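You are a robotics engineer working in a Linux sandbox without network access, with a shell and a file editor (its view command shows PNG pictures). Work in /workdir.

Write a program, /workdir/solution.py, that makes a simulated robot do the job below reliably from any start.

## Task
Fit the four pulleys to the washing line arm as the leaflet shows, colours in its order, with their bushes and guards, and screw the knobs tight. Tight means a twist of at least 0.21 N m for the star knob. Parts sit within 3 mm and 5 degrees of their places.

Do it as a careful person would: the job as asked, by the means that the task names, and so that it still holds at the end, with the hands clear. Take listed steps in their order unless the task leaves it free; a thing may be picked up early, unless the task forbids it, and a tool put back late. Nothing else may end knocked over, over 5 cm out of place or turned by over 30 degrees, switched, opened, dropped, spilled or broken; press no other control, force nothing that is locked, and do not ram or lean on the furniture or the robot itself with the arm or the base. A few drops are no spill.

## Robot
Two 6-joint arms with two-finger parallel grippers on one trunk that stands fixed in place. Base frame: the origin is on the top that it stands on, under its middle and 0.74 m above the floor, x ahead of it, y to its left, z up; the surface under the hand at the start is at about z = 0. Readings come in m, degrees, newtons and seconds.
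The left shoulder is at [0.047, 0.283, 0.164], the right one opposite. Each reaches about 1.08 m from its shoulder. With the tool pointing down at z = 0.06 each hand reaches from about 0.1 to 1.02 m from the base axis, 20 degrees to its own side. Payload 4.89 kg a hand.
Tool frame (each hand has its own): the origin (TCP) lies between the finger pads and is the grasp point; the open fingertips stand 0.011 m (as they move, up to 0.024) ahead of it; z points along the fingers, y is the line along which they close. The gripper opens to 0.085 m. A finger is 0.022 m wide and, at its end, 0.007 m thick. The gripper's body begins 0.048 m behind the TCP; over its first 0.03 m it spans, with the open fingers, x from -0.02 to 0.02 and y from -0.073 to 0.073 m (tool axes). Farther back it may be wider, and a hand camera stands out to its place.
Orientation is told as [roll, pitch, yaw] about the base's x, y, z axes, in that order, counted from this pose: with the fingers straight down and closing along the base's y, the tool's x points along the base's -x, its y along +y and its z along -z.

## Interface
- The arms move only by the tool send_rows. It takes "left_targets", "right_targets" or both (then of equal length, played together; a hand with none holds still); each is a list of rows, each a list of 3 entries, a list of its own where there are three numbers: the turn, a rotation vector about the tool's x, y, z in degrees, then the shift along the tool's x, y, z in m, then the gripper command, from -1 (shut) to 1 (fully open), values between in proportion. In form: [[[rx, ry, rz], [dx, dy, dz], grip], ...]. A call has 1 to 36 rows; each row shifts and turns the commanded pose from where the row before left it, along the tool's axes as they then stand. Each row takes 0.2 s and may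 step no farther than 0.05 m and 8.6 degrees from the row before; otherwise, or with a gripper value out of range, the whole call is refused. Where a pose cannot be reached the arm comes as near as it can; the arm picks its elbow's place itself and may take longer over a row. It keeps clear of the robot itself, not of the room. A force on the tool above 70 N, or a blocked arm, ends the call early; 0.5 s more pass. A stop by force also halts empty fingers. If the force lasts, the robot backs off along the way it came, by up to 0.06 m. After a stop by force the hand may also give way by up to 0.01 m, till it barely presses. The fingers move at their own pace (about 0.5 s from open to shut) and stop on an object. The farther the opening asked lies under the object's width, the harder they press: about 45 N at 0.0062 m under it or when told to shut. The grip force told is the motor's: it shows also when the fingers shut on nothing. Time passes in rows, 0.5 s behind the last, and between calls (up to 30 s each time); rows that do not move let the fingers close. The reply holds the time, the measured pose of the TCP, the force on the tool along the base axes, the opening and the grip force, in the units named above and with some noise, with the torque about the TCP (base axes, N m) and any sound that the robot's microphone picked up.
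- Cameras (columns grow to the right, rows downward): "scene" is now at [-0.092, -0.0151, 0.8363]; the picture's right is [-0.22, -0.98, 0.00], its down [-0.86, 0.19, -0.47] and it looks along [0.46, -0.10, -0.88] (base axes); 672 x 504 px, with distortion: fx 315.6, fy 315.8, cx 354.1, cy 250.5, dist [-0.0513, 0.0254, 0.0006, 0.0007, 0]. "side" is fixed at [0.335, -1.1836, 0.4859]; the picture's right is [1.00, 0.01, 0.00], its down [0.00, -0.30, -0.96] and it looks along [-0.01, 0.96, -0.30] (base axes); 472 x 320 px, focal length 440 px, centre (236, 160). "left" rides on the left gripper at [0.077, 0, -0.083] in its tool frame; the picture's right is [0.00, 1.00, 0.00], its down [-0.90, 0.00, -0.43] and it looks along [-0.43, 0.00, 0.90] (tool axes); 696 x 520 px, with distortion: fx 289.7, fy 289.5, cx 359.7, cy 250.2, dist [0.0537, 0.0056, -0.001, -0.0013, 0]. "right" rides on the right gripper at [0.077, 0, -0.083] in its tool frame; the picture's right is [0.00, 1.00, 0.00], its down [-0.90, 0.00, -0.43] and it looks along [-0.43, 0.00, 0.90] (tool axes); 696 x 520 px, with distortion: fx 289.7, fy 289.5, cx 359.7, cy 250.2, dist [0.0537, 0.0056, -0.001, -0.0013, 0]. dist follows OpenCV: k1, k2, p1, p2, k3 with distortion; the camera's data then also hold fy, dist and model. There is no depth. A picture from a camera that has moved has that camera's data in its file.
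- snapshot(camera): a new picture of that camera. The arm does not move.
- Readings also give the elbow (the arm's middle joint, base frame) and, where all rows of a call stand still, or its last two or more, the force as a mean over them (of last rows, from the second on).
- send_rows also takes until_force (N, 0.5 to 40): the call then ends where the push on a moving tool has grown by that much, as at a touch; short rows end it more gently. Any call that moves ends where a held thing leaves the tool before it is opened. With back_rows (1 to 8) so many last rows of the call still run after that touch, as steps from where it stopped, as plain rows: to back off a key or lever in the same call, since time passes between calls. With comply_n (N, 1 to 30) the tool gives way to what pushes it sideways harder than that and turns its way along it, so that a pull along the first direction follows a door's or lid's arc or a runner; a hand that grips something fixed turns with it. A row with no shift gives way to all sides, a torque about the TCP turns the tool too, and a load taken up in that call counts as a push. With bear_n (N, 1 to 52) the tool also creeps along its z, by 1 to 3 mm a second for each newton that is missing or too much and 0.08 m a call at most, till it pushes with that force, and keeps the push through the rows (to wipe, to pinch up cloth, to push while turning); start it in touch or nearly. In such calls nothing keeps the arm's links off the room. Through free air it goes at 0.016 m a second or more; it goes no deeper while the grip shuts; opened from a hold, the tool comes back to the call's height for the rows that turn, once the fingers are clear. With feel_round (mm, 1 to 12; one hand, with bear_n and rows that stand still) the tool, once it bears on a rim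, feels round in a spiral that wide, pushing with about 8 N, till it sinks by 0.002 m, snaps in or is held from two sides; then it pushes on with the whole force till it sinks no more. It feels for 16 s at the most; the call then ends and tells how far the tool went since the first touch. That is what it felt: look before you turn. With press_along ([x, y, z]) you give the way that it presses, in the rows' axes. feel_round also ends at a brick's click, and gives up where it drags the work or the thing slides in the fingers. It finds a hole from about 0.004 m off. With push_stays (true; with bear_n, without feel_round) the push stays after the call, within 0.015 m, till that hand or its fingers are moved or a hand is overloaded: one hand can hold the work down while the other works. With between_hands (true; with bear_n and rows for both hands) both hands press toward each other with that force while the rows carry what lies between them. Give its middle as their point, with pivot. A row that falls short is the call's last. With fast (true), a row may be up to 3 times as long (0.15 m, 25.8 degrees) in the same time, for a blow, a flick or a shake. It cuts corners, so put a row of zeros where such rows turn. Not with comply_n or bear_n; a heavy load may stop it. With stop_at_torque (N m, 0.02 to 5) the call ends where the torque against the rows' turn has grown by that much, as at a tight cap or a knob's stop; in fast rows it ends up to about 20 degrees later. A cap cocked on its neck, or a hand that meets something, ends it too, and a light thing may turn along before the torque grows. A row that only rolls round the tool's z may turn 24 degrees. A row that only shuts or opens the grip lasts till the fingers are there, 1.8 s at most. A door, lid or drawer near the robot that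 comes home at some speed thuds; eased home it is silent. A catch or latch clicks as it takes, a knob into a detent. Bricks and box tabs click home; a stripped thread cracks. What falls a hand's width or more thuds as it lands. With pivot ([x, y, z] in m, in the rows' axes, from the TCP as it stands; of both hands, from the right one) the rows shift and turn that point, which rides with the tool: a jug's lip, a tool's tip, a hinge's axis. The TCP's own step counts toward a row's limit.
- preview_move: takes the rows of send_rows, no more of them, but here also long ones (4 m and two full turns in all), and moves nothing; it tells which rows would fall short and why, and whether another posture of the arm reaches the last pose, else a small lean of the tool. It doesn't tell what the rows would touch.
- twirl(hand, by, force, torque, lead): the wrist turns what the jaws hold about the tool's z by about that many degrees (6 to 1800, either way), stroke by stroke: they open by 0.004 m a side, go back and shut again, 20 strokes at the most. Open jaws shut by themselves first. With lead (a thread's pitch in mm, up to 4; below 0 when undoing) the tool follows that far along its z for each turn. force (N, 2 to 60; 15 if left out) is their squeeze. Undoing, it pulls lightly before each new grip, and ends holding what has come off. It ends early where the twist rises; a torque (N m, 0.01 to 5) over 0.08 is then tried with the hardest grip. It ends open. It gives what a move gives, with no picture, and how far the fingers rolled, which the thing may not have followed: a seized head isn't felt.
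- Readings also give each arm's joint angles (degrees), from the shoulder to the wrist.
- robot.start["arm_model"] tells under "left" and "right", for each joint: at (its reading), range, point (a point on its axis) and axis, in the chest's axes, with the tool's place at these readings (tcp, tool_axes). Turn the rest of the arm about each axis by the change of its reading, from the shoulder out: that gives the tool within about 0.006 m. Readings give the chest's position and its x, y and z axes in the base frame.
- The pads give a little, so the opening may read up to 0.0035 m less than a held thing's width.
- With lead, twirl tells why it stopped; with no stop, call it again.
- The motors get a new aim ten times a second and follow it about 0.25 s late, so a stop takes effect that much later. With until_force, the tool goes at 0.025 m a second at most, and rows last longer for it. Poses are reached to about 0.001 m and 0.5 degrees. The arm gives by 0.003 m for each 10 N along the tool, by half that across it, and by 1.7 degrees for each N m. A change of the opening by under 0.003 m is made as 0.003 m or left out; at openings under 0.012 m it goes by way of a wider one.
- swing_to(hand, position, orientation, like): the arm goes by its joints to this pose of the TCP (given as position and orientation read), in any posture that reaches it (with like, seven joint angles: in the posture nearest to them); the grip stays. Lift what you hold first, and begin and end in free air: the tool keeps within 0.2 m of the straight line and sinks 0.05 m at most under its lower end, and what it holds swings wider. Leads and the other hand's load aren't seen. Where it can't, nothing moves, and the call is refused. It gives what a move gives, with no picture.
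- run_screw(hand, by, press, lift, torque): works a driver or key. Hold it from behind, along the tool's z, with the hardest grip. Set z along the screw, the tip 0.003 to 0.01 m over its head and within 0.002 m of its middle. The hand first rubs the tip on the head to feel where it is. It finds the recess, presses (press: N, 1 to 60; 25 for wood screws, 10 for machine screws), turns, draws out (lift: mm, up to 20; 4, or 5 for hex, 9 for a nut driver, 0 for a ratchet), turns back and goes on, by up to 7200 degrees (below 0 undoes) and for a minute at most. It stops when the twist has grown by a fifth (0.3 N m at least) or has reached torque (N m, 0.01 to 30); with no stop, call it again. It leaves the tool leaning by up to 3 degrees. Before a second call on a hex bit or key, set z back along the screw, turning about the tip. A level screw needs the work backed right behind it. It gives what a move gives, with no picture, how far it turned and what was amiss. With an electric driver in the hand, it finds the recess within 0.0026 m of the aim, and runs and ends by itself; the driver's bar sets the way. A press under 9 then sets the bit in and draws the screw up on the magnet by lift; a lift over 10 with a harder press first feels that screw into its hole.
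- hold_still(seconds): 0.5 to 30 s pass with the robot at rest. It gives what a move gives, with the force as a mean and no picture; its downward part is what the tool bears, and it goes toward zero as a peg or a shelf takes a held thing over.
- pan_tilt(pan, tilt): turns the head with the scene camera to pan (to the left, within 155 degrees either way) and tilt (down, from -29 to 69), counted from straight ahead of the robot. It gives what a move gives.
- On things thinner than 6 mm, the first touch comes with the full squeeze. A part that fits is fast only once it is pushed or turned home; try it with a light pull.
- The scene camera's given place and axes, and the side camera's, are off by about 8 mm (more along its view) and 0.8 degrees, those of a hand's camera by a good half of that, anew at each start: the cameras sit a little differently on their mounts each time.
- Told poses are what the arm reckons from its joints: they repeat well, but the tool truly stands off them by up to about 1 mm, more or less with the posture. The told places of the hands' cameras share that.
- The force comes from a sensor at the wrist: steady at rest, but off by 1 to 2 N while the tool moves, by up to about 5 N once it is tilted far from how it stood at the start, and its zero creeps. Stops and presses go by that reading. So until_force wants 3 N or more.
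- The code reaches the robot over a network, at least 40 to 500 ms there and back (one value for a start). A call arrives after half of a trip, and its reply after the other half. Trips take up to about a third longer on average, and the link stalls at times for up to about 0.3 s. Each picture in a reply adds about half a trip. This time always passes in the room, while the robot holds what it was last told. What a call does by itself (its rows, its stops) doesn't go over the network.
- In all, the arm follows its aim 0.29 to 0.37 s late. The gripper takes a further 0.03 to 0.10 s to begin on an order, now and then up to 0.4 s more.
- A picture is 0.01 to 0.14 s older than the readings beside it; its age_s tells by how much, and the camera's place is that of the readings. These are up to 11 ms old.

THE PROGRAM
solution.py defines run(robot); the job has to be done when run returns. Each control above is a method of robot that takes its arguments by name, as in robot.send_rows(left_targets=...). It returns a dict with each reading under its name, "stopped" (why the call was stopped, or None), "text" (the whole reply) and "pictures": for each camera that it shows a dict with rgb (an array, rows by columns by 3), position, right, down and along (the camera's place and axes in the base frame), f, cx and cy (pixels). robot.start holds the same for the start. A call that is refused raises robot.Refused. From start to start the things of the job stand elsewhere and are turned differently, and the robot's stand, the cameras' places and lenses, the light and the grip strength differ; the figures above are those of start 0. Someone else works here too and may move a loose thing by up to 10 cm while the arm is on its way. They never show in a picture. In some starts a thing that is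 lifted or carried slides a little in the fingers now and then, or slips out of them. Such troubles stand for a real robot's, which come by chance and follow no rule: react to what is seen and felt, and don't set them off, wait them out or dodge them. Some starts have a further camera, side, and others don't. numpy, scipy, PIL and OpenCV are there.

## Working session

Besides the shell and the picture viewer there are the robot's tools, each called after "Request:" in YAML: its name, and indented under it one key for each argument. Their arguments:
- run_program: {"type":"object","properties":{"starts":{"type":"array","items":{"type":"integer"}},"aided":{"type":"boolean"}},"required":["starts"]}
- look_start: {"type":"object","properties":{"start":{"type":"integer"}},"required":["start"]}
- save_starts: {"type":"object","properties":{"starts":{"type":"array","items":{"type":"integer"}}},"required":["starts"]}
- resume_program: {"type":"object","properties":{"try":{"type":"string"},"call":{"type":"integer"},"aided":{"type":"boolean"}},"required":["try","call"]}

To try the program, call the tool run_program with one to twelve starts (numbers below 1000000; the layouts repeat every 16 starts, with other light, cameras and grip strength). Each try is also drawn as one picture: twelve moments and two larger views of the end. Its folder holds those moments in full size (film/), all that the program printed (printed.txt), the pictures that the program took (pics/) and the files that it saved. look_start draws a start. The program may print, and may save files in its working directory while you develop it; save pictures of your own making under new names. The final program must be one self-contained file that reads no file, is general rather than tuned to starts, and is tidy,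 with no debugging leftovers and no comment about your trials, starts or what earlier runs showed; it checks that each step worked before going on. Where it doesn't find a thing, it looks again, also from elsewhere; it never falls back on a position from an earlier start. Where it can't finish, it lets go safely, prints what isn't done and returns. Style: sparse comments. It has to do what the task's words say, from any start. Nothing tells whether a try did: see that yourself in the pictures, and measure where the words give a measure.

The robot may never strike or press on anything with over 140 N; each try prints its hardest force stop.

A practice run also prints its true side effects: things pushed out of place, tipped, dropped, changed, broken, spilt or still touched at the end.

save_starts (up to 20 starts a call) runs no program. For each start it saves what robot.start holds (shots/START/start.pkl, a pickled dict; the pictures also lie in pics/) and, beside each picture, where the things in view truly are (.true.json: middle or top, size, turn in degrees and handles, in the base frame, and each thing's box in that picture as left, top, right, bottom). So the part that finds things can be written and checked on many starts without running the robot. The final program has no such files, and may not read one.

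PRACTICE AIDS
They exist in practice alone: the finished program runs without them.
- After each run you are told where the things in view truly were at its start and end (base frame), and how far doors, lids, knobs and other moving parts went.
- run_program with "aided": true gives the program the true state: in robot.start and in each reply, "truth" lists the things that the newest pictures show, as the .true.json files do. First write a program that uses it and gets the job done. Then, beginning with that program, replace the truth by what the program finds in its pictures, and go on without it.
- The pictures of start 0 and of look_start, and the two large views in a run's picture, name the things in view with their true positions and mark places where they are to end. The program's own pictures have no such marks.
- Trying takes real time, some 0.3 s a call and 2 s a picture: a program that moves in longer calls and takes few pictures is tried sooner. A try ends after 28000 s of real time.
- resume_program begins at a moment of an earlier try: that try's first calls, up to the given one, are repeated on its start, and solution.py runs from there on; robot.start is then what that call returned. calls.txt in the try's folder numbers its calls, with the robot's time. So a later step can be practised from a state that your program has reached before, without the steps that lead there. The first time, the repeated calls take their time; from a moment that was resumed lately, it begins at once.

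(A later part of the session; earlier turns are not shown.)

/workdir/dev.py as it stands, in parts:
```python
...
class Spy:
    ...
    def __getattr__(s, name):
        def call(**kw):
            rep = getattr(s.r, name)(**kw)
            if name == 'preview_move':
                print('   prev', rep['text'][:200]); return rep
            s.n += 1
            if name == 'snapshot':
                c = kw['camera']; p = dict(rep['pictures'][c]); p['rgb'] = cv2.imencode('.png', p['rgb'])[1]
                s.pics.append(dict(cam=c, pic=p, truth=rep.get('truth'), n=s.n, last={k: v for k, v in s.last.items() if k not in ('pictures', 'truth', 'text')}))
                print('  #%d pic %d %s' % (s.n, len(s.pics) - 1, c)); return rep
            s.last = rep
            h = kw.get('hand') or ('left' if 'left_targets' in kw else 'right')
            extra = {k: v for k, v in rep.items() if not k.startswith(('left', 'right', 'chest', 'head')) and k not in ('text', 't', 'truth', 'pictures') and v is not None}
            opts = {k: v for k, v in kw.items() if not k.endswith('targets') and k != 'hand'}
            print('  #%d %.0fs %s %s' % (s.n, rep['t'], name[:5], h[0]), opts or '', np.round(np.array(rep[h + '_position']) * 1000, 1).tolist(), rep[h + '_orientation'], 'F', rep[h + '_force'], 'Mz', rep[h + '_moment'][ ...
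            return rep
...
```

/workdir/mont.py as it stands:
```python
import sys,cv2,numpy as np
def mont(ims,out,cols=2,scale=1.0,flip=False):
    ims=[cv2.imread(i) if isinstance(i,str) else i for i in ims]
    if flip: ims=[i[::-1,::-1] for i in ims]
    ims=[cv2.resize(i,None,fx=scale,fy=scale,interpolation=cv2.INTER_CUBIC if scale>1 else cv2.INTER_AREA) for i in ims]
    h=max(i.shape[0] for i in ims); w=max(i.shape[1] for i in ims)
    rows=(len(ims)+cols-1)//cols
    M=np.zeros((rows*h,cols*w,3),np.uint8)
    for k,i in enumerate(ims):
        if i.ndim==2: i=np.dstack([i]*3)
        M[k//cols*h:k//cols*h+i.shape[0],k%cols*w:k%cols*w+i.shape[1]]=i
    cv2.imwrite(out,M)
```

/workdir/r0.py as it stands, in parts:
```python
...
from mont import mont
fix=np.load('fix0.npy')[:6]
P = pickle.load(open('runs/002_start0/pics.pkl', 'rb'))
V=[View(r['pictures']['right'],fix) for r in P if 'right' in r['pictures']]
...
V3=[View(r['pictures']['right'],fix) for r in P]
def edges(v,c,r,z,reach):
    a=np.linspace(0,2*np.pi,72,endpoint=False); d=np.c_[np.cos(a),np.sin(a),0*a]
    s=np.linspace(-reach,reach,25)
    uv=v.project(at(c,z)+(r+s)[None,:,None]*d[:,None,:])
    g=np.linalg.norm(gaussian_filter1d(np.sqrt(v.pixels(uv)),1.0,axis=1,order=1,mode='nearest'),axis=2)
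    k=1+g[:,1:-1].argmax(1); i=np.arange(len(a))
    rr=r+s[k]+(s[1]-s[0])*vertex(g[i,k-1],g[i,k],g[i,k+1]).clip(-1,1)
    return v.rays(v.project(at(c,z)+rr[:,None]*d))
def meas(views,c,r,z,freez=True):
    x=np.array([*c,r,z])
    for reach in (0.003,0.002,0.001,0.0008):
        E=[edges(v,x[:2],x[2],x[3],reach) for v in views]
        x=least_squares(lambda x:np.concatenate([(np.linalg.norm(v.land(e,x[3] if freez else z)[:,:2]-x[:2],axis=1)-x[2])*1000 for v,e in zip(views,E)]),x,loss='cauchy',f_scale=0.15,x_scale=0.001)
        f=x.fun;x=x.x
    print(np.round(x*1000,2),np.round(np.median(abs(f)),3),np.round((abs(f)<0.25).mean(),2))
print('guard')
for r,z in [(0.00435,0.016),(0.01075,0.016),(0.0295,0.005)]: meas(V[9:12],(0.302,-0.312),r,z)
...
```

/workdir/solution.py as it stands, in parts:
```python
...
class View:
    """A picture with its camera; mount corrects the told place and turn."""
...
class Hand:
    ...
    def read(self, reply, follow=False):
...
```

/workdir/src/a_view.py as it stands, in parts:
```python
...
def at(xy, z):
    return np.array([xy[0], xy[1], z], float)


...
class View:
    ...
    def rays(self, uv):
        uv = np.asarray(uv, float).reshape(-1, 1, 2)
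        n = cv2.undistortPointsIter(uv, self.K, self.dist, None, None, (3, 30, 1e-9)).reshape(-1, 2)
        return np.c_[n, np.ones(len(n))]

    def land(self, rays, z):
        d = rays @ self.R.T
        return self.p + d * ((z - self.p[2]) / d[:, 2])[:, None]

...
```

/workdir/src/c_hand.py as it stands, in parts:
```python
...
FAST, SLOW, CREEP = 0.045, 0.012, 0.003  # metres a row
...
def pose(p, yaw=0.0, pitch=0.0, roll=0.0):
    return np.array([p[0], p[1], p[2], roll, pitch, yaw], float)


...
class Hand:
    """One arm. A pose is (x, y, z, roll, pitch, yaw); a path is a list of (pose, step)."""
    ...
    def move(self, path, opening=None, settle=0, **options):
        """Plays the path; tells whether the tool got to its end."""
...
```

```bash
cd /workdir; grep -v ' pic ' $(ls -d runs/* | tail -1)/log.txt | cut -c1-500 | sed 's/send_ r  //'
```

```text
  #1 2s send_ l  [399.8, 449.4, 299.4] [-0.2, -0.1, 0.0] F [0.1, -0.5, 0.1] Mz 0.01 w85.1 0.1 
bush
  #2 6s [439.9, -3.0, 100.1] [0.0, 0.0, 0.1] F [0.0, -0.1, -0.2] Mz 0.0 w40.6 0.1 
  #4 10s [439.6, -2.8, 60.3] [-0.2, 0.1, -70.1] F [-0.5, 0.2, 0.2] Mz 0.0 w40.6 0.1 
  #6 16s [439.5, -2.8, 60.7] [-0.1, 0.0, 69.8] F [-0.4, 0.1, 0.1] Mz -0.02 w40.6 0.1 
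  #8 21s [439.2, -3.1, 30.9] [-0.2, 0.0, -0.1] F [-0.5, 0.3, 0.0] Mz 0.0 w40.6 0.1 
  #10 23s [439.2, -3.0, 30.8] [-0.2, 0.0, -0.1] F [-0.4, 0.5, 0.3] Mz -0.01 w13.1 44.7 
  #12 28s [304.2, -78.5, 99.4] [-0.2, 0.0, -0.1] F [0.0, 0.3, 0.0] Mz 0.0 w13.1 44.6 
offset (0, 0)
  #14 30s [304.3, -78.5, 98.6] [-0.2, 0.0, -0.1] F [-0.8, 0.2, 0.2] Mz 0.01 w13.1 44.5 
  #15 32s send_ r {'until_force': 5} [304.5, -79.2, 94.9] [-0.2, 0.0, -0.1] F [-0.7, -0.4, -0.7] Mz -0.01 w13.1 44.5 {'stopped': "stopped in row 4 (right hand): the force on the tool changed by as much as was asked; the commanded pose now lies on the row's line, as far along as the tool got", 'stopped in row 4 (right hand)': "the force on the tool changed by as much as was asked; the commanded pose now lies on the row's line, as far along as the tool got"}
offset (0, 1)
  #16 34s [304.7, -77.3, 98.2] [0.3, -0.1, -0.1] F [-0.7, 0.4, -0.5] Mz -0.02 w13.1 44.9 
  #17 36s send_ r {'until_force': 5} [304.9, -77.5, 97.0] [0.3, -0.1, -0.1] F [-0.3, 0.4, 0.3] Mz -0.02 w13.1 44.7 {'stopped': "stopped in row 3 (right hand): the force on the tool changed by as much as was asked; the commanded pose now lies on the row's line, as far along as the tool got", 'stopped in row 3 (right hand)': "the force on the tool changed by as much as was asked; the commanded pose now lies on the row's line, as far along as the tool got"}
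offset (0, 2)
  #18 38s [305.1, -77.2, 97.8] [-0.2, 0.0, 0.4] F [-0.1, 0.4, -0.6] Mz -0.03 w13.1 44.7 
  #19 39s send_ r {'until_force': 5} [305.2, -77.3, 96.9] [-0.2, 0.0, 0.4] F [0.2, 0.4, 0.4] Mz -0.01 w13.1 44.9 {'stopped': "stopped in row 3 (right hand): the force on the tool changed by as much as was asked; the commanded pose now lies on the row's line, as far along as the tool got", 'stopped in row 3 (right hand)': "the force on the tool changed by as much as was asked; the commanded pose now lies on the row's line, as far along as the tool got"}
offset (0, -1)
  #20 42s [304.3, -79.5, 97.6] [0.3, -0.1, -0.3] F [-0.7, 0.3, -0.3] Mz -0.01 w13.1 45.2 
  #21 44s send_ r {'until_force': 5} [304.4, -79.5, 86.4] [0.3, -0.1, -0.3] F [-0.3, -0.1, -0.5] Mz -0.01 w13.1 44.8 
offset (0, -2)
  #22 46s [304.0, -80.8, 98.2] [0.3, -0.1, -0.3] F [-0.5, 0.4, -0.3] Mz -0.02 w13.1 45.3 
  #23 48s send_ r {'until_force': 5} [304.4, -80.6, 86.0] [0.3, -0.1, -0.3] F [-0.4, 0.2, -0.3] Mz 0.0 w13.1 45.3 
offset (1, 0)
  #24 50s [305.6, -79.0, 97.9] [0.3, -0.1, -0.3] F [-0.2, 0.1, -0.6] Mz 0.0 w13.1 44.6 
  #25 52s send_ r {'until_force': 5} [305.1, -79.6, 95.1] [0.2, 0.0, -0.3] F [-1.4, -1.9, -1.5] Mz -0.01 w13.1 44.7 {'stopped': "stopped in row 4 (right hand): the force on the tool changed by as much as was asked; the commanded pose now lies on the row's line, as far along as the tool got", 'stopped in row 4 (right hand)': "the force on the tool changed by as much as was asked; the commanded pose now lies on the row's line, as far along as the tool got"}
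offset (2, 0)
  #26 54s [306.7, -77.9, 98.8] [-0.2, 0.0, 0.2] F [-0.4, 0.6, -0.5] Mz 0.0 w13.1 44.7 
  #27 56s send_ r {'until_force': 5} [306.7, -78.0, 97.0] [-0.2, 0.0, 0.2] F [-0.5, 0.4, 0.6] Mz -0.01 w13.1 44.8 {'stopped': "stopped in row 3 (right hand): the force on the tool changed by as much as was asked; the commanded pose now lies on the row's line, as far along as the tool got", 'stopped in row 3 (right hand)': "the force on the tool changed by as much as was asked; the commanded pose now lies on the row's line, as far along as the tool got"}
offset (-1, 0)
  #28 58s [304.3, -78.5, 97.9] [0.3, -0.1, -0.3] F [-0.8, 0.4, -0.1] Mz -0.01 w13.1 44.9 
  #29 59s send_ r {'until_force': 5} [304.5, -79.5, 94.8] [0.2, -0.1, -0.3] F [-0.5, -0.8, -0.5] Mz -0.01 w13.1 44.8 {'stopped': "stopped in row 4 (right hand): the force on the tool changed by as much as was asked; the commanded pose now lies on the row's line, as far along as the tool got", 'stopped in row 4 (right hand)': "the force on the tool changed by as much as was asked; the commanded pose now lies on the row's line, as far along as the tool got"}
offset (-2, 0)
  #30 61s [302.6, -78.4, 98.4] [-0.3, 0.0, 0.2] F [-0.3, 0.1, -0.2] Mz -0.01 w13.1 45.4 
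  #31 63s send_ r {'until_force': 5} [302.4, -78.6, 96.8] [-0.3, 0.0, 0.2] F [0.2, 0.2, 0.7] Mz 0.0 w13.1 44.8 {'stopped': "stopped in row 3 (right hand): the force on the tool changed by as much as was asked; the commanded pose now lies on the row's line, as far along as the tool got", 'stopped in row 3 (right hand)': "the force on the tool changed by as much as was asked; the commanded pose now lies on the row's line, as far along as the tool got"}
offset (2, 2)
  #32 65s [306.3, -77.0, 97.8] [0.3, 0.4, -0.3] F [-0.7, 0.2, -0.3] Mz 0.0 w13.1 44.8 
  #33 67s send_ r {'until_force': 5} [306.4, -76.8, 97.0] [0.3, 0.4, -0.3] F [-0.2, 0.2, 1.1] Mz 0.01 w13.1 44.8 {'stopped': "stopped in row 3 (right hand): the force on the tool changed by as much as was asked; the commanded pose now lies on the row's line, as far along as the tool got", 'stopped in row 3 (right hand)': "the force on the tool changed by as much as was asked; the commanded pose now lies on the row's line, as far along as the tool got"}
  #35 76s send_ r {'bear_n': 8, 'feel_round': 5} [304.8, -79.8, 50.4] [-0.1, 0.1, -0.1] F [-0.9, 0.1, 0.4] Mz -0.01 w13.1 44.7 {'stopped': 'stopped in row 3 (right hand): it sank and bears again, or is held from two sides; the commanded pose is now the measured one', 'the right tool went since the first touch': [-0.0017, -0.003, -0.0463], 'stopped in row 3 (right hand)': 'it sank and bears again, or is held from two sides; the commanded pose is now the measured one'}
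.5871]
right joints allow a turn about the tool's z of: [140.0, -210.0]
the right tool went since the first touch: [-0.0017, -0.003, -0.0463]
chest position: [0.0001, -0.0, 0.1641]
chest axes: [[1.0, 0.0, 0.0], [0.0, 1.0, 0.0], [0.0, 0.0, 1.0]]
head pan, tilt: [-12.5, 61.8]
stopped in row 3 (right hand): it sank and bears again, or is held from two sides; the commanded pose is now the measured one
  #37 78s send_ r {'until_force': 8} [304.9, -79.6, 50.4] [-0.1, 0.0, -0.1] F [-0.5, 0.1, 0.1] Mz 0.0 w13.1 44.8 {'stopped': "stopped in row 3 (right hand): the force on the tool changed by as much as was asked; the commanded pose now lies on the row's line, as far along as the tool got", 'stopped in row 3 (right hand)': "the force on the tool changed by as much as was asked; the commanded pose now lies on the row's line, as far along as the tool got"}
  #39 80s [305.1, -78.7, 50.5] [-0.1, 0.1, -0.1] F [-0.4, 0.1, -0.6] Mz 0.0 w40.3 0.0 
  #40 83s [304.9, -79.0, 109.8] [-0.1, 0.0, -0.1] F [-0.6, 0.2, -1.0] Mz -0.02 w40.3 0.1 
pulley
  #42 86s [159.5, 33.9, 100.2] [0.1, 0.0, -0.1] F [-0.4, 0.4, -0.1] Mz 0.0 w75.2 0.0 
  #44 91s [160.0, 34.4, 60.5] [0.1, 0.3, -69.9] F [-0.6, -0.1, 0.1] Mz -0.02 w75.2 0.0 
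  #46 97s [160.3, 34.5, 60.3] [0.1, -0.1, 70.2] F [-0.3, -0.2, -0.1] Mz -0.02 w75.2 0.1 
  #48 102s [160.4, 34.1, 22.9] [0.0, -0.1, 0.0] F [-0.6, 0.6, -0.6] Mz 0.0 w75.2 0.0 
  #50 105s [160.4, 34.1, 23.0] [-0.1, -0.1, 0.0] F [-0.4, 0.4, -0.5] Mz 0.01 w51.2 44.8 
  #52 109s [304.3, -78.7, 91.6] [0.0, -0.1, 0.0] F [-0.3, -0.2, -0.3] Mz -0.01 w51.2 44.1 
offset (0, 0)
  #54 112s [304.4, -78.6, 90.4] [0.0, -0.1, 0.0] F [-0.2, 0.4, 0.0] Mz 0.0 w51.2 44.8 
  #55 114s send_ r {'until_force': 5} [304.6, -78.5, 78.7] [-0.1, -0.1, 0.0] F [-0.5, 0.3, -0.1] Mz 0.0 w51.2 44.2 
  #56 117s send_ r {'until_force': 8} [305.4, -78.8, 56.2] [0.0, -0.1, 0.0] F [-1.0, -0.2, 0.6] Mz -0.02 w51.2 44.8 {'stopped': "stopped in row 11 (right hand): the force on the tool changed by as much as was asked; the commanded pose now lies on the row's line, as far along as the tool got", 'stopped in row 11 (right hand)': "the force on the tool changed by as much as was asked; the commanded pose now lies on the row's line, as far along as the tool got"}
  #58 119s [305.3, -78.8, 56.1] [0.0, -0.1, 0.0] F [-0.9, 0.3, 0.1] Mz -0.02 w74.9 0.1 
  #59 122s [304.2, -78.7, 109.8] [-0.1, -0.1, 0.0] F [-0.4, 0.2, -0.3] Mz -0.03 w74.9 0.0 
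guard
  #61 126s [302.2, -309.8, 100.1] [0.1, 0.0, 0.1] F [-0.6, -0.3, -0.1] Mz -0.02 w44.8 0.0 
  #63 130s [302.1, -310.0, 60.4] [-0.1, 0.2, -69.9] F [-0.2, 0.1, -0.1] Mz 0.0 w44.8 0.2 
  #65 136s [302.0, -309.9, 60.0] [0.1, -0.2, 70.1] F [0.0, 0.0, -0.1] Mz 0.01 w44.8 0.0 
  #67 141s [301.7, -309.7, 31.7] [0.2, 0.0, 0.0] F [-0.4, -0.4, -0.2] Mz -0.01 w44.8 0.1 
  #69 143s [301.6, -309.7, 31.7] [0.2, 0.0, 0.0] F [-0.2, 0.3, -0.1] Mz -0.01 w20.8 44.2 
  #71 148s [303.9, -78.4, 101.2] [0.1, 0.0, 0.0] F [-0.2, -0.1, -0.3] Mz 0.0 w20.8 44.6 
offset (0, 0)
  #73 151s [303.9, -78.3, 100.1] [0.1, 0.0, 0.0] F [-0.2, 0.3, -0.2] Mz 0.0 w20.8 44.3 
  #74 153s send_ r {'until_force': 5} [304.6, -79.0, 91.4] [0.1, 0.1, 0.0] F [-0.2, -0.7, 0.4] Mz 0.0 w20.8 44.6 {'stopped': "stopped in row 6 (right hand): the force on the tool changed by as much as was asked; the commanded pose now lies on the row's line, as far along as the tool got", 'stopped in row 6 (right hand)': "the force on the tool changed by as much as was asked; the commanded pose now lies on the row's line, as far along as the tool got"}
offset (0, 1)
  #75 155s [304.8, -77.8, 99.9] [0.1, 0.0, 0.0] F [-0.4, -0.6, -0.9] Mz -0.03 w20.8 44.1 
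  #76 157s send_ r {'until_force': 5} [304.6, -78.4, 91.8] [0.1, 0.0, 0.0] F [-0.5, -0.9, -0.3] Mz 0.0 w20.8 44.7 {'stopped': "stopped in row 6 (right hand): the force on the tool changed by as much as was asked; the commanded pose now lies on the row's line, as far along as the tool got", 'stopped in row 6 (right hand)': "the force on the tool changed by as much as was asked; the commanded pose now lies on the row's line, as far along as the tool got"}
offset (0, 2)
  #77 159s [305.0, -76.3, 100.0] [0.1, 0.0, 0.0] F [-0.6, 0.1, -0.7] Mz -0.04 w20.8 44.5 
  #78 162s send_ r {'until_force': 5} [305.2, -76.2, 92.8] [0.2, 0.0, 0.0] F [0.0, 0.4, 0.3] Mz 0.01 w20.8 45.0 {'stopped': "stopped in row 6 (right hand): the force on the tool changed by as much as was asked; the commanded pose now lies on the row's line, as far along as the tool got", 'stopped in row 6 (right hand)': "the force on the tool changed by as much as was asked; the commanded pose now lies on the row's line, as far along as the tool got"}
offset (0, -1)
  #79 164s [304.3, -80.0, 99.3] [-0.3, 0.1, 0.0] F [-0.2, 0.1, -0.4] Mz -0.01 w20.8 44.8 
  #80 166s send_ r {'until_force': 5} [304.3, -80.2, 87.8] [-0.3, 0.1, 0.0] F [-0.2, -0.2, -0.7] Mz -0.02 w20.8 44.6 
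offset (0, -2)
  #81 168s [304.1, -81.1, 99.5] [-0.3, 0.1, 0.0] F [-0.5, -0.3, -0.6] Mz -0.01 w20.8 44.0 
  #82 170s send_ r {'until_force': 5} [304.2, -80.8, 87.6] [-0.3, 0.1, 0.0] F [0.2, 0.7, -0.1] Mz -0.02 w20.8 44.6 
offset (1, 0)
  #83 172s [305.6, -78.9, 99.6] [-0.3, 0.1, 0.0] F [-0.7, -0.3, -0.8] Mz 0.0 w20.8 44.9 
  #84 175s send_ r {'until_force': 5} [305.6, -79.2, 91.3] [-0.4, 0.2, 0.0] F [-1.1, -0.4, -0.4] Mz -0.01 w20.8 44.6 {'stopped': "stopped in row 6 (right hand): the force on the tool changed by as much as was asked; the commanded pose now lies on the row's line, as far along as the tool got", 'stopped in row 6 (right hand)': "the force on the tool changed by as much as was asked; the commanded pose now lies on the row's line, as far along as the tool got"}
offset (2, 0)
  #85 177s [306.4, -79.2, 99.6] [0.1, 0.0, 0.0] F [-0.4, -0.5, -0.8] Mz 0.0 w20.8 45.1 
  #86 179s send_ r {'until_force': 5} [306.2, -79.5, 91.8] [0.1, 0.1, 0.0] F [-0.9, -0.2, -0.3] Mz 0.0 w20.8 45.0 {'stopped': "stopped in row 6 (right hand): the force on the tool changed by as much as was asked; the commanded pose now lies on the row's line, as far along as the tool got", 'stopped in row 6 (right hand)': "the force on the tool changed by as much as was asked; the commanded pose now lies on the row's line, as far along as the tool got"}
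offset (-1, 0)
  #87 181s [304.2, -78.8, 100.1] [0.0, -0.4, 0.0] F [-0.4, -0.1, -1.2] Mz -0.02 w20.8 44.3 
  #88 183s send_ r {'until_force': 5} [304.1, -79.2, 90.6] [0.0, -0.4, 0.0] F [-0.2, -0.1, -1.0] Mz -0.02 w20.8 44.6 {'stopped': "stopped in row 6 (right hand): the force on the tool changed by as much as was asked; the commanded pose now lies on the row's line, as far along as the tool got", 'stopped in row 6 (right hand)': "the force on the tool changed by as much as was asked; the commanded pose now lies on the row's line, as far along as the tool got"}
offset (-2, 0)
  #89 185s [303.4, -78.2, 100.5] [0.1, 0.0, 0.0] F [-0.6, -0.2, -1.0] Mz -0.01 w20.8 45.1 
  #90 188s send_ r {'until_force': 5} [302.7, -78.2, 92.7] [0.1, 0.0, 0.0] F [-0.1, -0.3, 0.4] Mz 0.0 w20.8 44.3 {'stopped': "stopped in row 6 (right hand): the force on the tool changed by as much as was asked; the commanded pose now lies on the row's line, as far along as the tool got", 'stopped in row 6 (right hand)': "the force on the tool changed by as much as was asked; the commanded pose now lies on the row's line, as far along as the tool got"}
offset (2, 2)
  #91 190s [307.1, -76.8, 99.1] [0.1, 0.0, 0.0] F [-0.7, -0.2, -0.7] Mz -0.03 w20.8 44.9 
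  #92 192s send_ r {'until_force': 5} [307.1, -76.7, 92.5] [0.1, 0.0, 0.0] F [-0.3, 0.2, -0.2] Mz 0.0 w20.8 44.8 {'stopped': "stopped in row 6 (right hand): the force on the tool changed by as much as was asked; the commanded pose now lies on the row's line, as far along as the tool got", 'stopped in row 6 (right hand)': "the force on the tool changed by as much as was asked; the commanded pose now lies on the row's line, as far along as the tool got"}
  #94 199s send_ r {'bear_n': 8, 'feel_round': 5} [304.7, -79.9, 68.6] [-0.5, 0.0, 0.0] F [-0.4, -0.3, 0.8] Mz -0.01 w20.8 44.8 {'stopped': 'stopped in row 3 (right hand): it sank and bears again, or is held from two sides; the commanded pose is now the measured one', 'the right tool went since the first touch': [-0.0026, -0.0031, -0.0242], 'stopped in row 3 (right hand)': 'it sank and bears again, or is held from two sides; the commanded pose is now the measured one'}
.588]
right joints allow a turn about the tool's z of: [140.0, -210.0]
the right tool went since the first touch: [-0.0026, -0.0031, -0.0242]
chest position: [0.0001, -0.0, 0.1641]
chest axes: [[1.0, 0.0, 0.0], [0.0, 1.0, 0.0], [0.0, 0.0, 1.0]]
head pan, tilt: [-12.5, 61.8]
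stopped in row 3 (right hand): it sank and bears again, or is held from two sides; the commanded pose is now the measured one
  #96 202s send_ r {'until_force': 8} [304.7, -79.8, 68.6] [0.0, -0.2, 0.0] F [0.0, -0.1, 0.6] Mz 0.0 w20.8 44.6 {'stopped': "stopped in row 3 (right hand): the force on the tool changed by as much as was asked; the commanded pose now lies on the row's line, as far along as the tool got", 'stopped in row 3 (right hand)': "the force on the tool changed by as much as was asked; the commanded pose now lies on the row's line, as far along as the tool got"}
  #98 204s [304.7, -78.8, 68.3] [0.0, -0.1, 0.0] F [0.2, -0.2, 0.1] Mz 0.0 w44.8 0.1 
  #99 206s [304.8, -77.9, 109.3] [0.2, 0.3, 0.0] F [-0.1, -0.2, -0.6] Mz -0.02 w44.8 0.1 
knob
  #101 210s [394.0, -205.6, 99.8] [-0.1, 0.1, 0.0] F [-0.2, -0.4, 0.3] Mz 0.01 w54.7 0.0 
  #103 214s [393.7, -205.5, 59.7] [-0.1, 0.0, -70.0] F [-0.4, -0.4, -0.2] Mz -0.01 w54.7 0.2 
  #105 220s [393.5, -205.3, 59.4] [0.0, 0.0, 70.0] F [-0.4, -0.1, -0.2] Mz 0.01 w54.7 0.1 
  #107 225s [394.0, -206.3, 28.9] [0.0, 0.0, 0.1] F [-0.3, 0.0, -0.5] Mz 0.01 w54.7 0.1 
  #109 228s [394.0, -206.2, 29.0] [-0.1, 0.0, 0.1] F [-0.4, 0.0, -0.2] Mz -0.01 w30.7 44.6 
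  #111 232s [304.7, -77.8, 98.1] [-0.1, 0.0, 0.1] F [-0.7, -0.2, -0.4] Mz 0.0 w30.7 44.3 
  #113 234s send_ r {'until_force': 5} [304.8, -78.6, 94.1] [-0.1, 0.0, 0.1] F [0.0, -0.4, -0.3] Mz -0.03 w30.7 44.5 {'stopped': "stopped in row 5 (right hand): the force on the tool changed by as much as was asked; the commanded pose now lies on the row's line, as far along as the tool got", 'stopped in row 5 (right hand)': "the force on the tool changed by as much as was asked; the commanded pose now lies on the row's line, as far along as the tool got"}
  #115 264s twirl r {'by': 360, 'force': 20, 'torque': 0.3, 'lead': 1.25} [304.9, -79.9, 93.0] [-0.3, 0.2, 0.0] F [-0.5, 0.0, -0.1] Mz 0.01 w45.4 0.1 {'fingers rolled': 360.0, 'strokes': 4}
  #117 295s twirl r {'by': 360, 'force': 20, 'torque': 0.3, 'lead': 1.25} [304.8, -80.1, 91.4] [-0.5, 0.6, -0.3] F [-0.4, -0.7, -0.8] Mz -0.02 w45.4 0.0 {'fingers rolled': 360.0, 'strokes': 4}
  #119 362s twirl r {'by': 1800, 'force': 20, 'torque': 0.3, 'lead': 1.25} [305.2, -79.9, 88.8] [-0.1, -0.7, -120.0] F [-0.7, -0.6, -1.1] Mz -0.02 w45.4 0.1 {'fingers rolled': 1020.0, 'strokes': 7}
  #121 420s twirl r {'by': 1800, 'force': 20, 'torque': 0.3, 'lead': 1.25} [305.4, -79.9, 87.1] [0.3, 1.6, 47.9] F [-0.6, -0.6, -0.4] Mz 0.0 w45.4 0.0 {'stopped': 'the twist at the wrist rose to the torque asked for', 'fingers rolled': 541.0, 'strokes': 6}
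  #123 432s twirl r {'by': 1800, 'force': 20, 'torque': 0.3, 'lead': 1.25} [305.5, -79.8, 87.0] [0.3, 1.7, 46.0] F [-0.5, -0.4, -1.0] Mz -0.03 w45.4 0.0 {'stopped': 'the twist at the wrist rose to the torque asked for', 'fingers rolled': 0.0, 'strokes': 2}
real 483 cpu 2
```

```bash
cd /workdir
python3 - <<'EOF'
import re
s=open('/workdir/dev.py').read()
s=s.replace("if not k.startswith(('left', 'right', 'chest', 'head'))","if not k.startswith(('left', 'right', 'chest', 'head', 'stopped '))")
s=s.replace("            opts = {","            if 'stopped' in extra: extra['stopped'] = extra['stopped'].split('; the comm')[0].replace('the force on the tool changed by as much as was asked', 'touch').replace('stopped in ', '').replace(' (%s hand)' % h, '')\n            opts = {")
open('/workdir/dev.py','w').write(s)
EOF
cat > ld.py <<'EOF'
import pickle,glob,cv2,numpy as np
from mont import mont
for f in sorted(glob.glob('/workdir/src/*.py')): exec(open(f).read())
def load(run):
    P=pickle.load(open(glob.glob(f'/workdir/runs/{run:03d}_*/pics.pkl')[0],'rb'))
    for p in P: p['pic']['rgb']=cv2.imdecode(p['pic']['rgb'],1)
    return P
def bgr(i): return np.ascontiguousarray(np.clip(i,0,255).astype(np.uint8)[:,:,::-1])
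np.set_printoptions(suppress=True,linewidth=200,precision=3)
EOF
cat > r1.py <<'EOF'
from ld import *
src=open('r0.py').read(); exec(src[src.index('def edges'):src.index("print('guard')")])
fix=np.load('fix0.npy')[:6]
P=load(4); V=[View(p['pic'],fix) for p in P]; N={p['n']:i for i,p in enumerate(P)}
print(list(N))
g=lambda *ns:[V[N[n]] for n in ns]
print('bush')
for r,z in [(0.0042,0.022),(0.007,0.022),(0.013,0.002)]: meas(g(3,5,7,9),(0.4395,-0.003),r,z)
for n,c,z in [(9,(0.4395,-0.003),.022),(11,(0.4395,-0.003),.022),(13,(0.3045,-0.078),.022+.0686)]: print(P[N[n]]['last']['right_position'],end=''); meas(g(n),c,0.0042,z,False)
print('pulley')
for r,z in [(0.0075,0.017),(0.026,0.017)]: meas(g(43,45,47,49),(0.16,0.034),r,z)
for n,c,z in [(49,(0.16,0.034),.017),(51,(0.16,0.034),.017),(53,(0.3045,-0.078),.017+.0686)]: print(P[N[n]]['last']['right_position'],end=''); meas(g(n),c,0.026,z,False)
print('guard')
for r,z in [(0.00435,0.016),(0.01075,0.016),(0.0295,0.006)]: meas(g(62,64,66,68),(0.302,-0.311),r,z)
for n,c,z in [(68,(0.302,-0.311),.016),(70,(0.302,-0.310),.016),(72,(0.3045,-0.078),.016+.0695)]: print(P[N[n]]['last']['right_position'],end=''); meas(g(n),c,0.0043,z,False)
print('knob')
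for r,z in [(0.00415,0.019),(0.01325,0.019)]: meas(g(102,104,106,108),(0.394,-0.2064),r,z)
ims=[bgr(V[N[n]].rgb[210:430,250:470]) for n in (11,13,38,41,51,53,57,60,70,72,97,100,110,112,114,124) if n in N]
mont(ims,'v/a.png',4,1.4)
EOF
python3 r1.py
```

```text
[3, 5, 7, 9, 11, 13, 34, 36, 38, 41, 43, 45, 47, 49, 51, 53, 57, 60, 62, 64, 66, 68, 70, 72, 93, 95, 97, 100, 102, 104, 106, 108, 110, 112, 114, 116, 118, 120, 122, 124]
bush
[439.67  -3.14   4.09  21.71] 0.146 0.76
[439.67  -3.16   4.09  21.7 ] 0.141 0.76
[439.86  -3.01  13.2    1.3 ] 0.258 0.49
[0.4392, -0.0031, 0.0309][439.63  -3.13   4.15  22.  ] 0.072 0.96
[0.4392, -0.003, 0.0308][439.77  -2.     4.2   22.  ] 0.079 0.89
[0.3042, -0.0785, 0.0994][304.81 -77.72   4.2   90.6 ] 0.095 0.86
pulley
[159.72  34.14   7.13  15.9 ] 0.184 0.63
[159.72  34.04  26.    16.49] 0.167 0.68
[0.1604, 0.0341, 0.0229][159.15  33.81  25.82  17.  ] 0.089 0.68
[0.1604, 0.0341, 0.023][159.16  35.05  25.84  17.  ] 0.16 0.67
[0.3043, -0.0787, 0.0916][304.07 -77.65  25.85  85.6 ] 0.298 0.43
guard
[ 302.06 -310.81    4.21   15.91] 0.146 0.77
[ 302.02 -310.9    10.94   15.23] 0.16 0.69
[ 302.07 -310.88   29.53    6.42] 0.167 0.7
[0.3017, -0.3097, 0.0317][ 301.93 -310.86    4.32   16.  ] 0.078 0.94
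[0.3016, -0.3097, 0.0317][ 301.82 -308.71    4.36   16.  ] 0.073 0.96
[0.3039, -0.0784, 0.1012][304.57 -77.38   4.42  85.5 ] 0.117 0.68
knob
[ 393.9  -206.34    4.03   19.07] 0.138 0.74
[ 394.01 -206.43   13.92   19.03] 0.334 0.41
```

View /workdir/v/a.png

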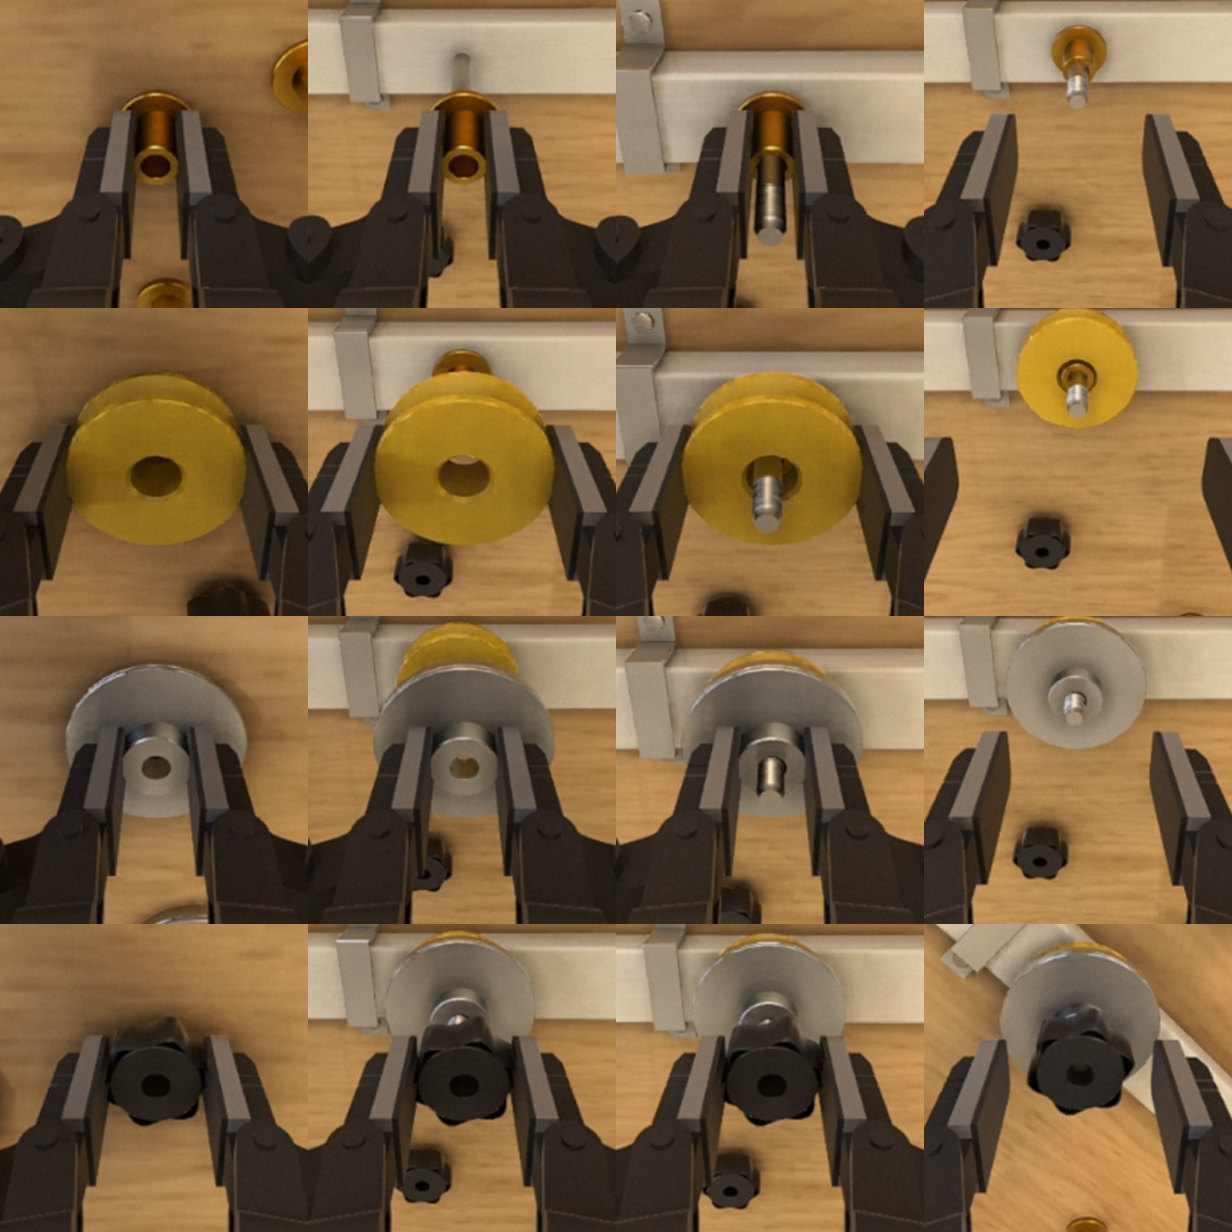

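```bash
cd /workdir
cat > t.py <<'EOF'
from ld import *
d=pickle.load(open('shots/0/start.pkl','rb')); v=View(d['pictures']['scene'])
print('floor left',v.land(v.rays([(203,440),(196,500)]),-0.74))
print('floor right',v.land(v.rays([(600,320),(660,400)]),-0.74))
print('table',v.land(v.rays([(133,185),(456,137),(570,354),(88,472)]),0))
print('mast foot',v.land(v.rays([(318,348),(338,346),(315,380),(356,380)]),0))
v=View(d['pictures']['side']); print('side', v.land(v.rays([(395,300),(340,145)]),0))
d=pickle.load(open('shots/5/start.pkl','rb')); v=View(d['pictures']['scene'])
print('floor left',v.land(v.rays([(917-672,460),(925-672,500)]),-0.74),'table',v.land(v.rays([(829-672,231),(1222-672,325)]),0))
d=pickle.load(open('shots/8/start.pkl','rb')); v=View(d['pictures']['scene'])
print('floor front',v.land(v.rays([(560,262)]),-0.74),'table',v.land(v.rays([(555,175),(258,110)]),0))
mont([bgr(pickle.load(open(f'shots/{s}/start.pkl','rb'))['pictures']['side']['rgb']) for s in (9,7)],'v/a.png',2,1.4)
EOF
python3 t.py
cat > exp2.py <<'EOF'

def run(robot):
    L = Hand(robot, 'left'); R = Hand(robot, 'right')
    for h in (L, R): h.move([(pose([0.42, 0.3 * h.side, 0.55]), FAST)], 0.045)
    robot.snapshot(camera='scene'); robot.snapshot(camera='side')
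    robot.pan_tilt(pan=0, tilt=66); robot.snapshot(camera='scene')
    def prev(h, path):
        rows, _ = h.rows([(q, 0.2) for q in path], turn=30)
        return robot.r.preview_move(**{h.name + '_targets': rows})['text']
    def code(t):
        if 'every row' in t: return '#'
        return 'p' if 'another posture' in t else '.' if 'no clear' in t else '?'
    texts = set()
    R.move([(pose([0.36, -0.33, 0.10]), FAST)])
    for r in (0.11, 0.125, 0.14, 0.16, 0.18, 0.20, 0.22, 0.24):
        az = np.radians(25); xy = np.array([0.06, -0.42]) + r * np.array([np.cos(az), np.sin(az)])
        print('r', r)
        for tilt in (0, 15, 25, 35, 45, 55, -25):
            line = ''
            for rel in (-90, -70, -50, -30, -10, 10, 30, 60):
                # wrist leans towards azimuth 25+rel
                if tilt >= 0: yaw, pitch = (25 + rel) + 180, -tilt
                else: yaw, pitch = 25 + rel, -tilt
                if yaw > 165: yaw -= 360
                t = prev(R, [pose([0.36, -0.33, 0.10], yaw, pitch), pose(at(xy, 0.025), yaw, pitch)])
                line += code(t); texts.add(t.split(': ')[-1].split(';')[0])
            print('  ', tilt, line)
    print(texts)
EOF
cat src/a_view.py src/c_hand.py exp2.py dev.py > solution.py
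```

```text
floor left [[-0.037  0.648 -0.74 ]
 [-0.246  0.676 -0.74 ]]
floor right [[ 0.062 -1.351 -0.74 ]
 [-0.332 -1.404 -0.74 ]]
table [[ 0.765  0.581  0.   ]
 [ 0.738 -0.593 -0.   ]
 [-0.073 -0.595  0.   ]
 [-0.071  0.587  0.   ]]
mast foot [[ 0.087  0.041  0.   ]
 [ 0.081 -0.011  0.   ]
 [ 0.012  0.061  0.   ]
 [-0.01  -0.038 -0.   ]]
side [[ 0.623 -0.485  0.   ]
 [ 0.759  0.6    0.   ]]
floor left [[-0.044  0.504 -0.74 ]
 [-0.198  0.492 -0.74 ]] table [[ 0.78   0.473  0.   ]
 [-0.064 -0.701  0.   ]]
floor front [[ 0.862 -0.996 -0.74 ]] table [[ 0.768 -0.514  0.   ]
 [ 0.797  0.675  0.   ]]
```

View /workdir/v/a.png

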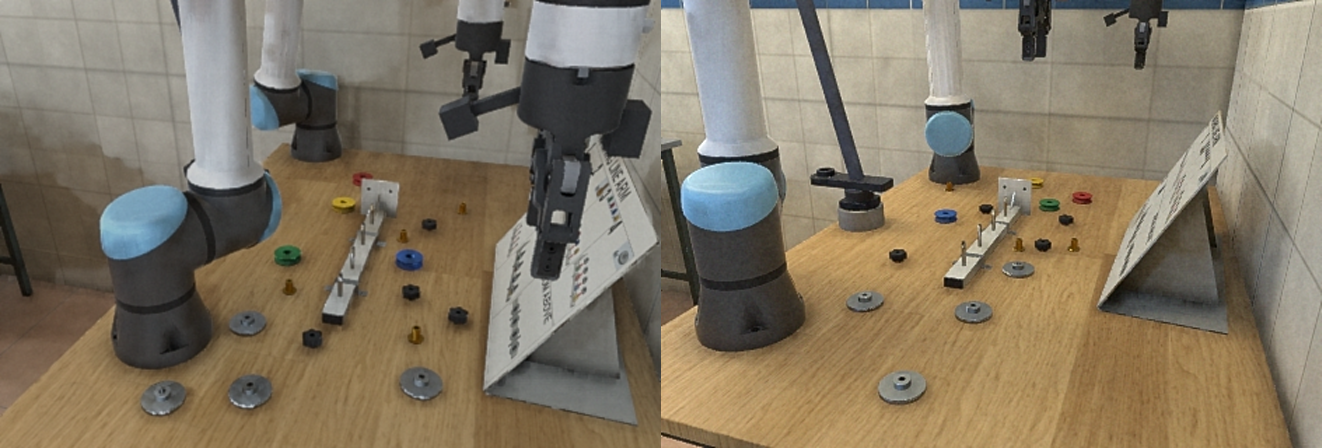

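Request:
run_program:
  starts: [9]
  aided: true

```text
start 9: the program ran to its end; ended at 69 s after 455 calls; force stops 0; side effects: none; picture: runs/005_start9/film.png
truly, at the start (base frame, m): brass bush middle [0.374, -0.016, 0.011], turned -37.0 degrees; green pulley middle [0.171, -0.151, 0.009], turned -22.0 degrees; line guard middle [0.128, -0.539, 0.008], turned 170.0 degrees; brass bush middle [0.209, -0.252, 0.011], turned -64.0 degrees; red pulley middle [0.231, 0.25, 0.009], turned 95.0 degrees; line guard middle [0.175, -0.36, 0.008], turned -1.0 degrees; brass bush middle [0.484, 0.146, 0.011], turned 41.0 degrees; blue pulley middle [0.399, -0.105, 0.009], turned -4.0 degrees; line guard middle [0.46, -0.42, 0.008], turned -109.0 degrees; brass bush middle [0.44, -0.323, 0.011], turned -87.0 degrees; yellow pulley middle [0.221, 0.094, 0.009], turned -6.0 degrees; line guard middle [0.237, -0.497, 0.008], turned -96.0 degrees; star knob middle [0.499, -0.261, 0.01], turned -95.0 degrees; star knob middle [0.289, -0.378, 0.01], turned 50.0 degrees; star knob middle [0.42, 0.043, 0.01], turned -20.0 degrees; star knob middle [0.417, -0.216, 0.01], turned 164.0 degrees
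truly, at the end (base frame, m): brass bush middle [0.374, -0.016, 0.011], turned -37.0 degrees; green pulley middle [0.171, -0.151, 0.009], turned -22.0 degrees; line guard middle [0.128, -0.539, 0.008], turned 170.0 degrees; brass bush middle [0.209, -0.252, 0.011], turned -64.0 degrees; red pulley middle [0.231, 0.25, 0.009], turned 95.0 degrees; line guard middle [0.175, -0.36, 0.008], turned -1.0 degrees; brass bush middle [0.484, 0.146, 0.011], turned 41.0 degrees; blue pulley middle [0.399, -0.105, 0.009], turned -4.0 degrees; line guard middle [0.46, -0.42, 0.008], turned -109.0 degrees; brass bush middle [0.44, -0.323, 0.011], turned -87.0 degrees; yellow pulley middle [0.221, 0.094, 0.009], turned -6.0 degrees; line guard middle [0.237, -0.497, 0.008], turned -96.0 degrees; star knob middle [0.499, -0.261, 0.01], turned -95.0 degrees; star knob middle [0.289, -0.378, 0.01], turned 50.0 degrees; star knob middle [0.42, 0.043, 0.01], turned -20.0 degrees; star knob middle [0.417, -0.216, 0.01], turned 164.0 degrees
```

```bash
cd /workdir; grep -v ' pic ' $(ls -d runs/* | tail -1)/log.txt | cut -c1-500 | tr '\n' '|' | sed 's/|r /\nr /g'
```

```text
  #1 3s send_ l  [419.1, 299.8, 549.3] [-0.2, 0.0, 0.0] F [0.3, 0.2, 0.0] Mz 0.0 w45.2 0.0 |  #2 5s send_ r  [419.1, -299.7, 549.6] [-0.2, -0.2, 0.1] F [0.3, -0.2, -0.8] Mz -0.01 w45.2 0.1 |  #5 7s pan_t r {'pan': 0, 'tilt': 66} [419.6, -299.9, 549.6] [0.0, -0.1, 0.1] F [0.4, -0.1, -0.9] Mz -0.01 w45.2 0.1 |  #7 10s send_ r  [359.2, -329.9, 99.9] [0.0, -0.1, 0.1] F [0.0, 0.7, -0.3] Mz 0.02 w45.2 0.0 
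r 0.11|   0 ........|   15 ........|   25 ........|   35 ....##..|   45 ....##..|   55 ....##..|   -25 ........
r 0.125|   0 ........|   15 ........|   25 ........|   35 ...p###.|   45 ...p###.|   55 ...p###.|   -25 ........
r 0.14|   0 ........|   15 ........|   25 ...###..|   35 ...p###.|   45 ..pp####|   55 ..pp####|   -25 ....##..
r 0.16|   0 ........|   15 .......p|   25 ..p####.|   35 ..pp####|   45 .ppp####|   55 .ppp####|   -25 ....###.
r 0.18|   0 ........|   15 ..p###..|   25 ..p####.|   35 .#pp####|   45 .#pp####|   55 ##pp####|   -25 ...####.
r 0.2|   0 pppppppp|   15 ..#####.|   25 .##p####|   35 ##pp####|   45 ##pp####|   55 ##..####|   -25 ..######
r 0.22|   0 ........|   15 .#######|   25 ###p####|   35 ###p####|   45 ###.####|   55 ###.####|   -25 ########
r 0.24|   0 ........|   15 ###p####|   25 ###p####|   35 ###p####|   45 ###.####|   55 ###.####|   -25 ########|{'every row is in reach', "the arm would meet the robot's body", 'joint 6 at its end (1 is at the shoulder)'}|real 78 cpu 2|
```

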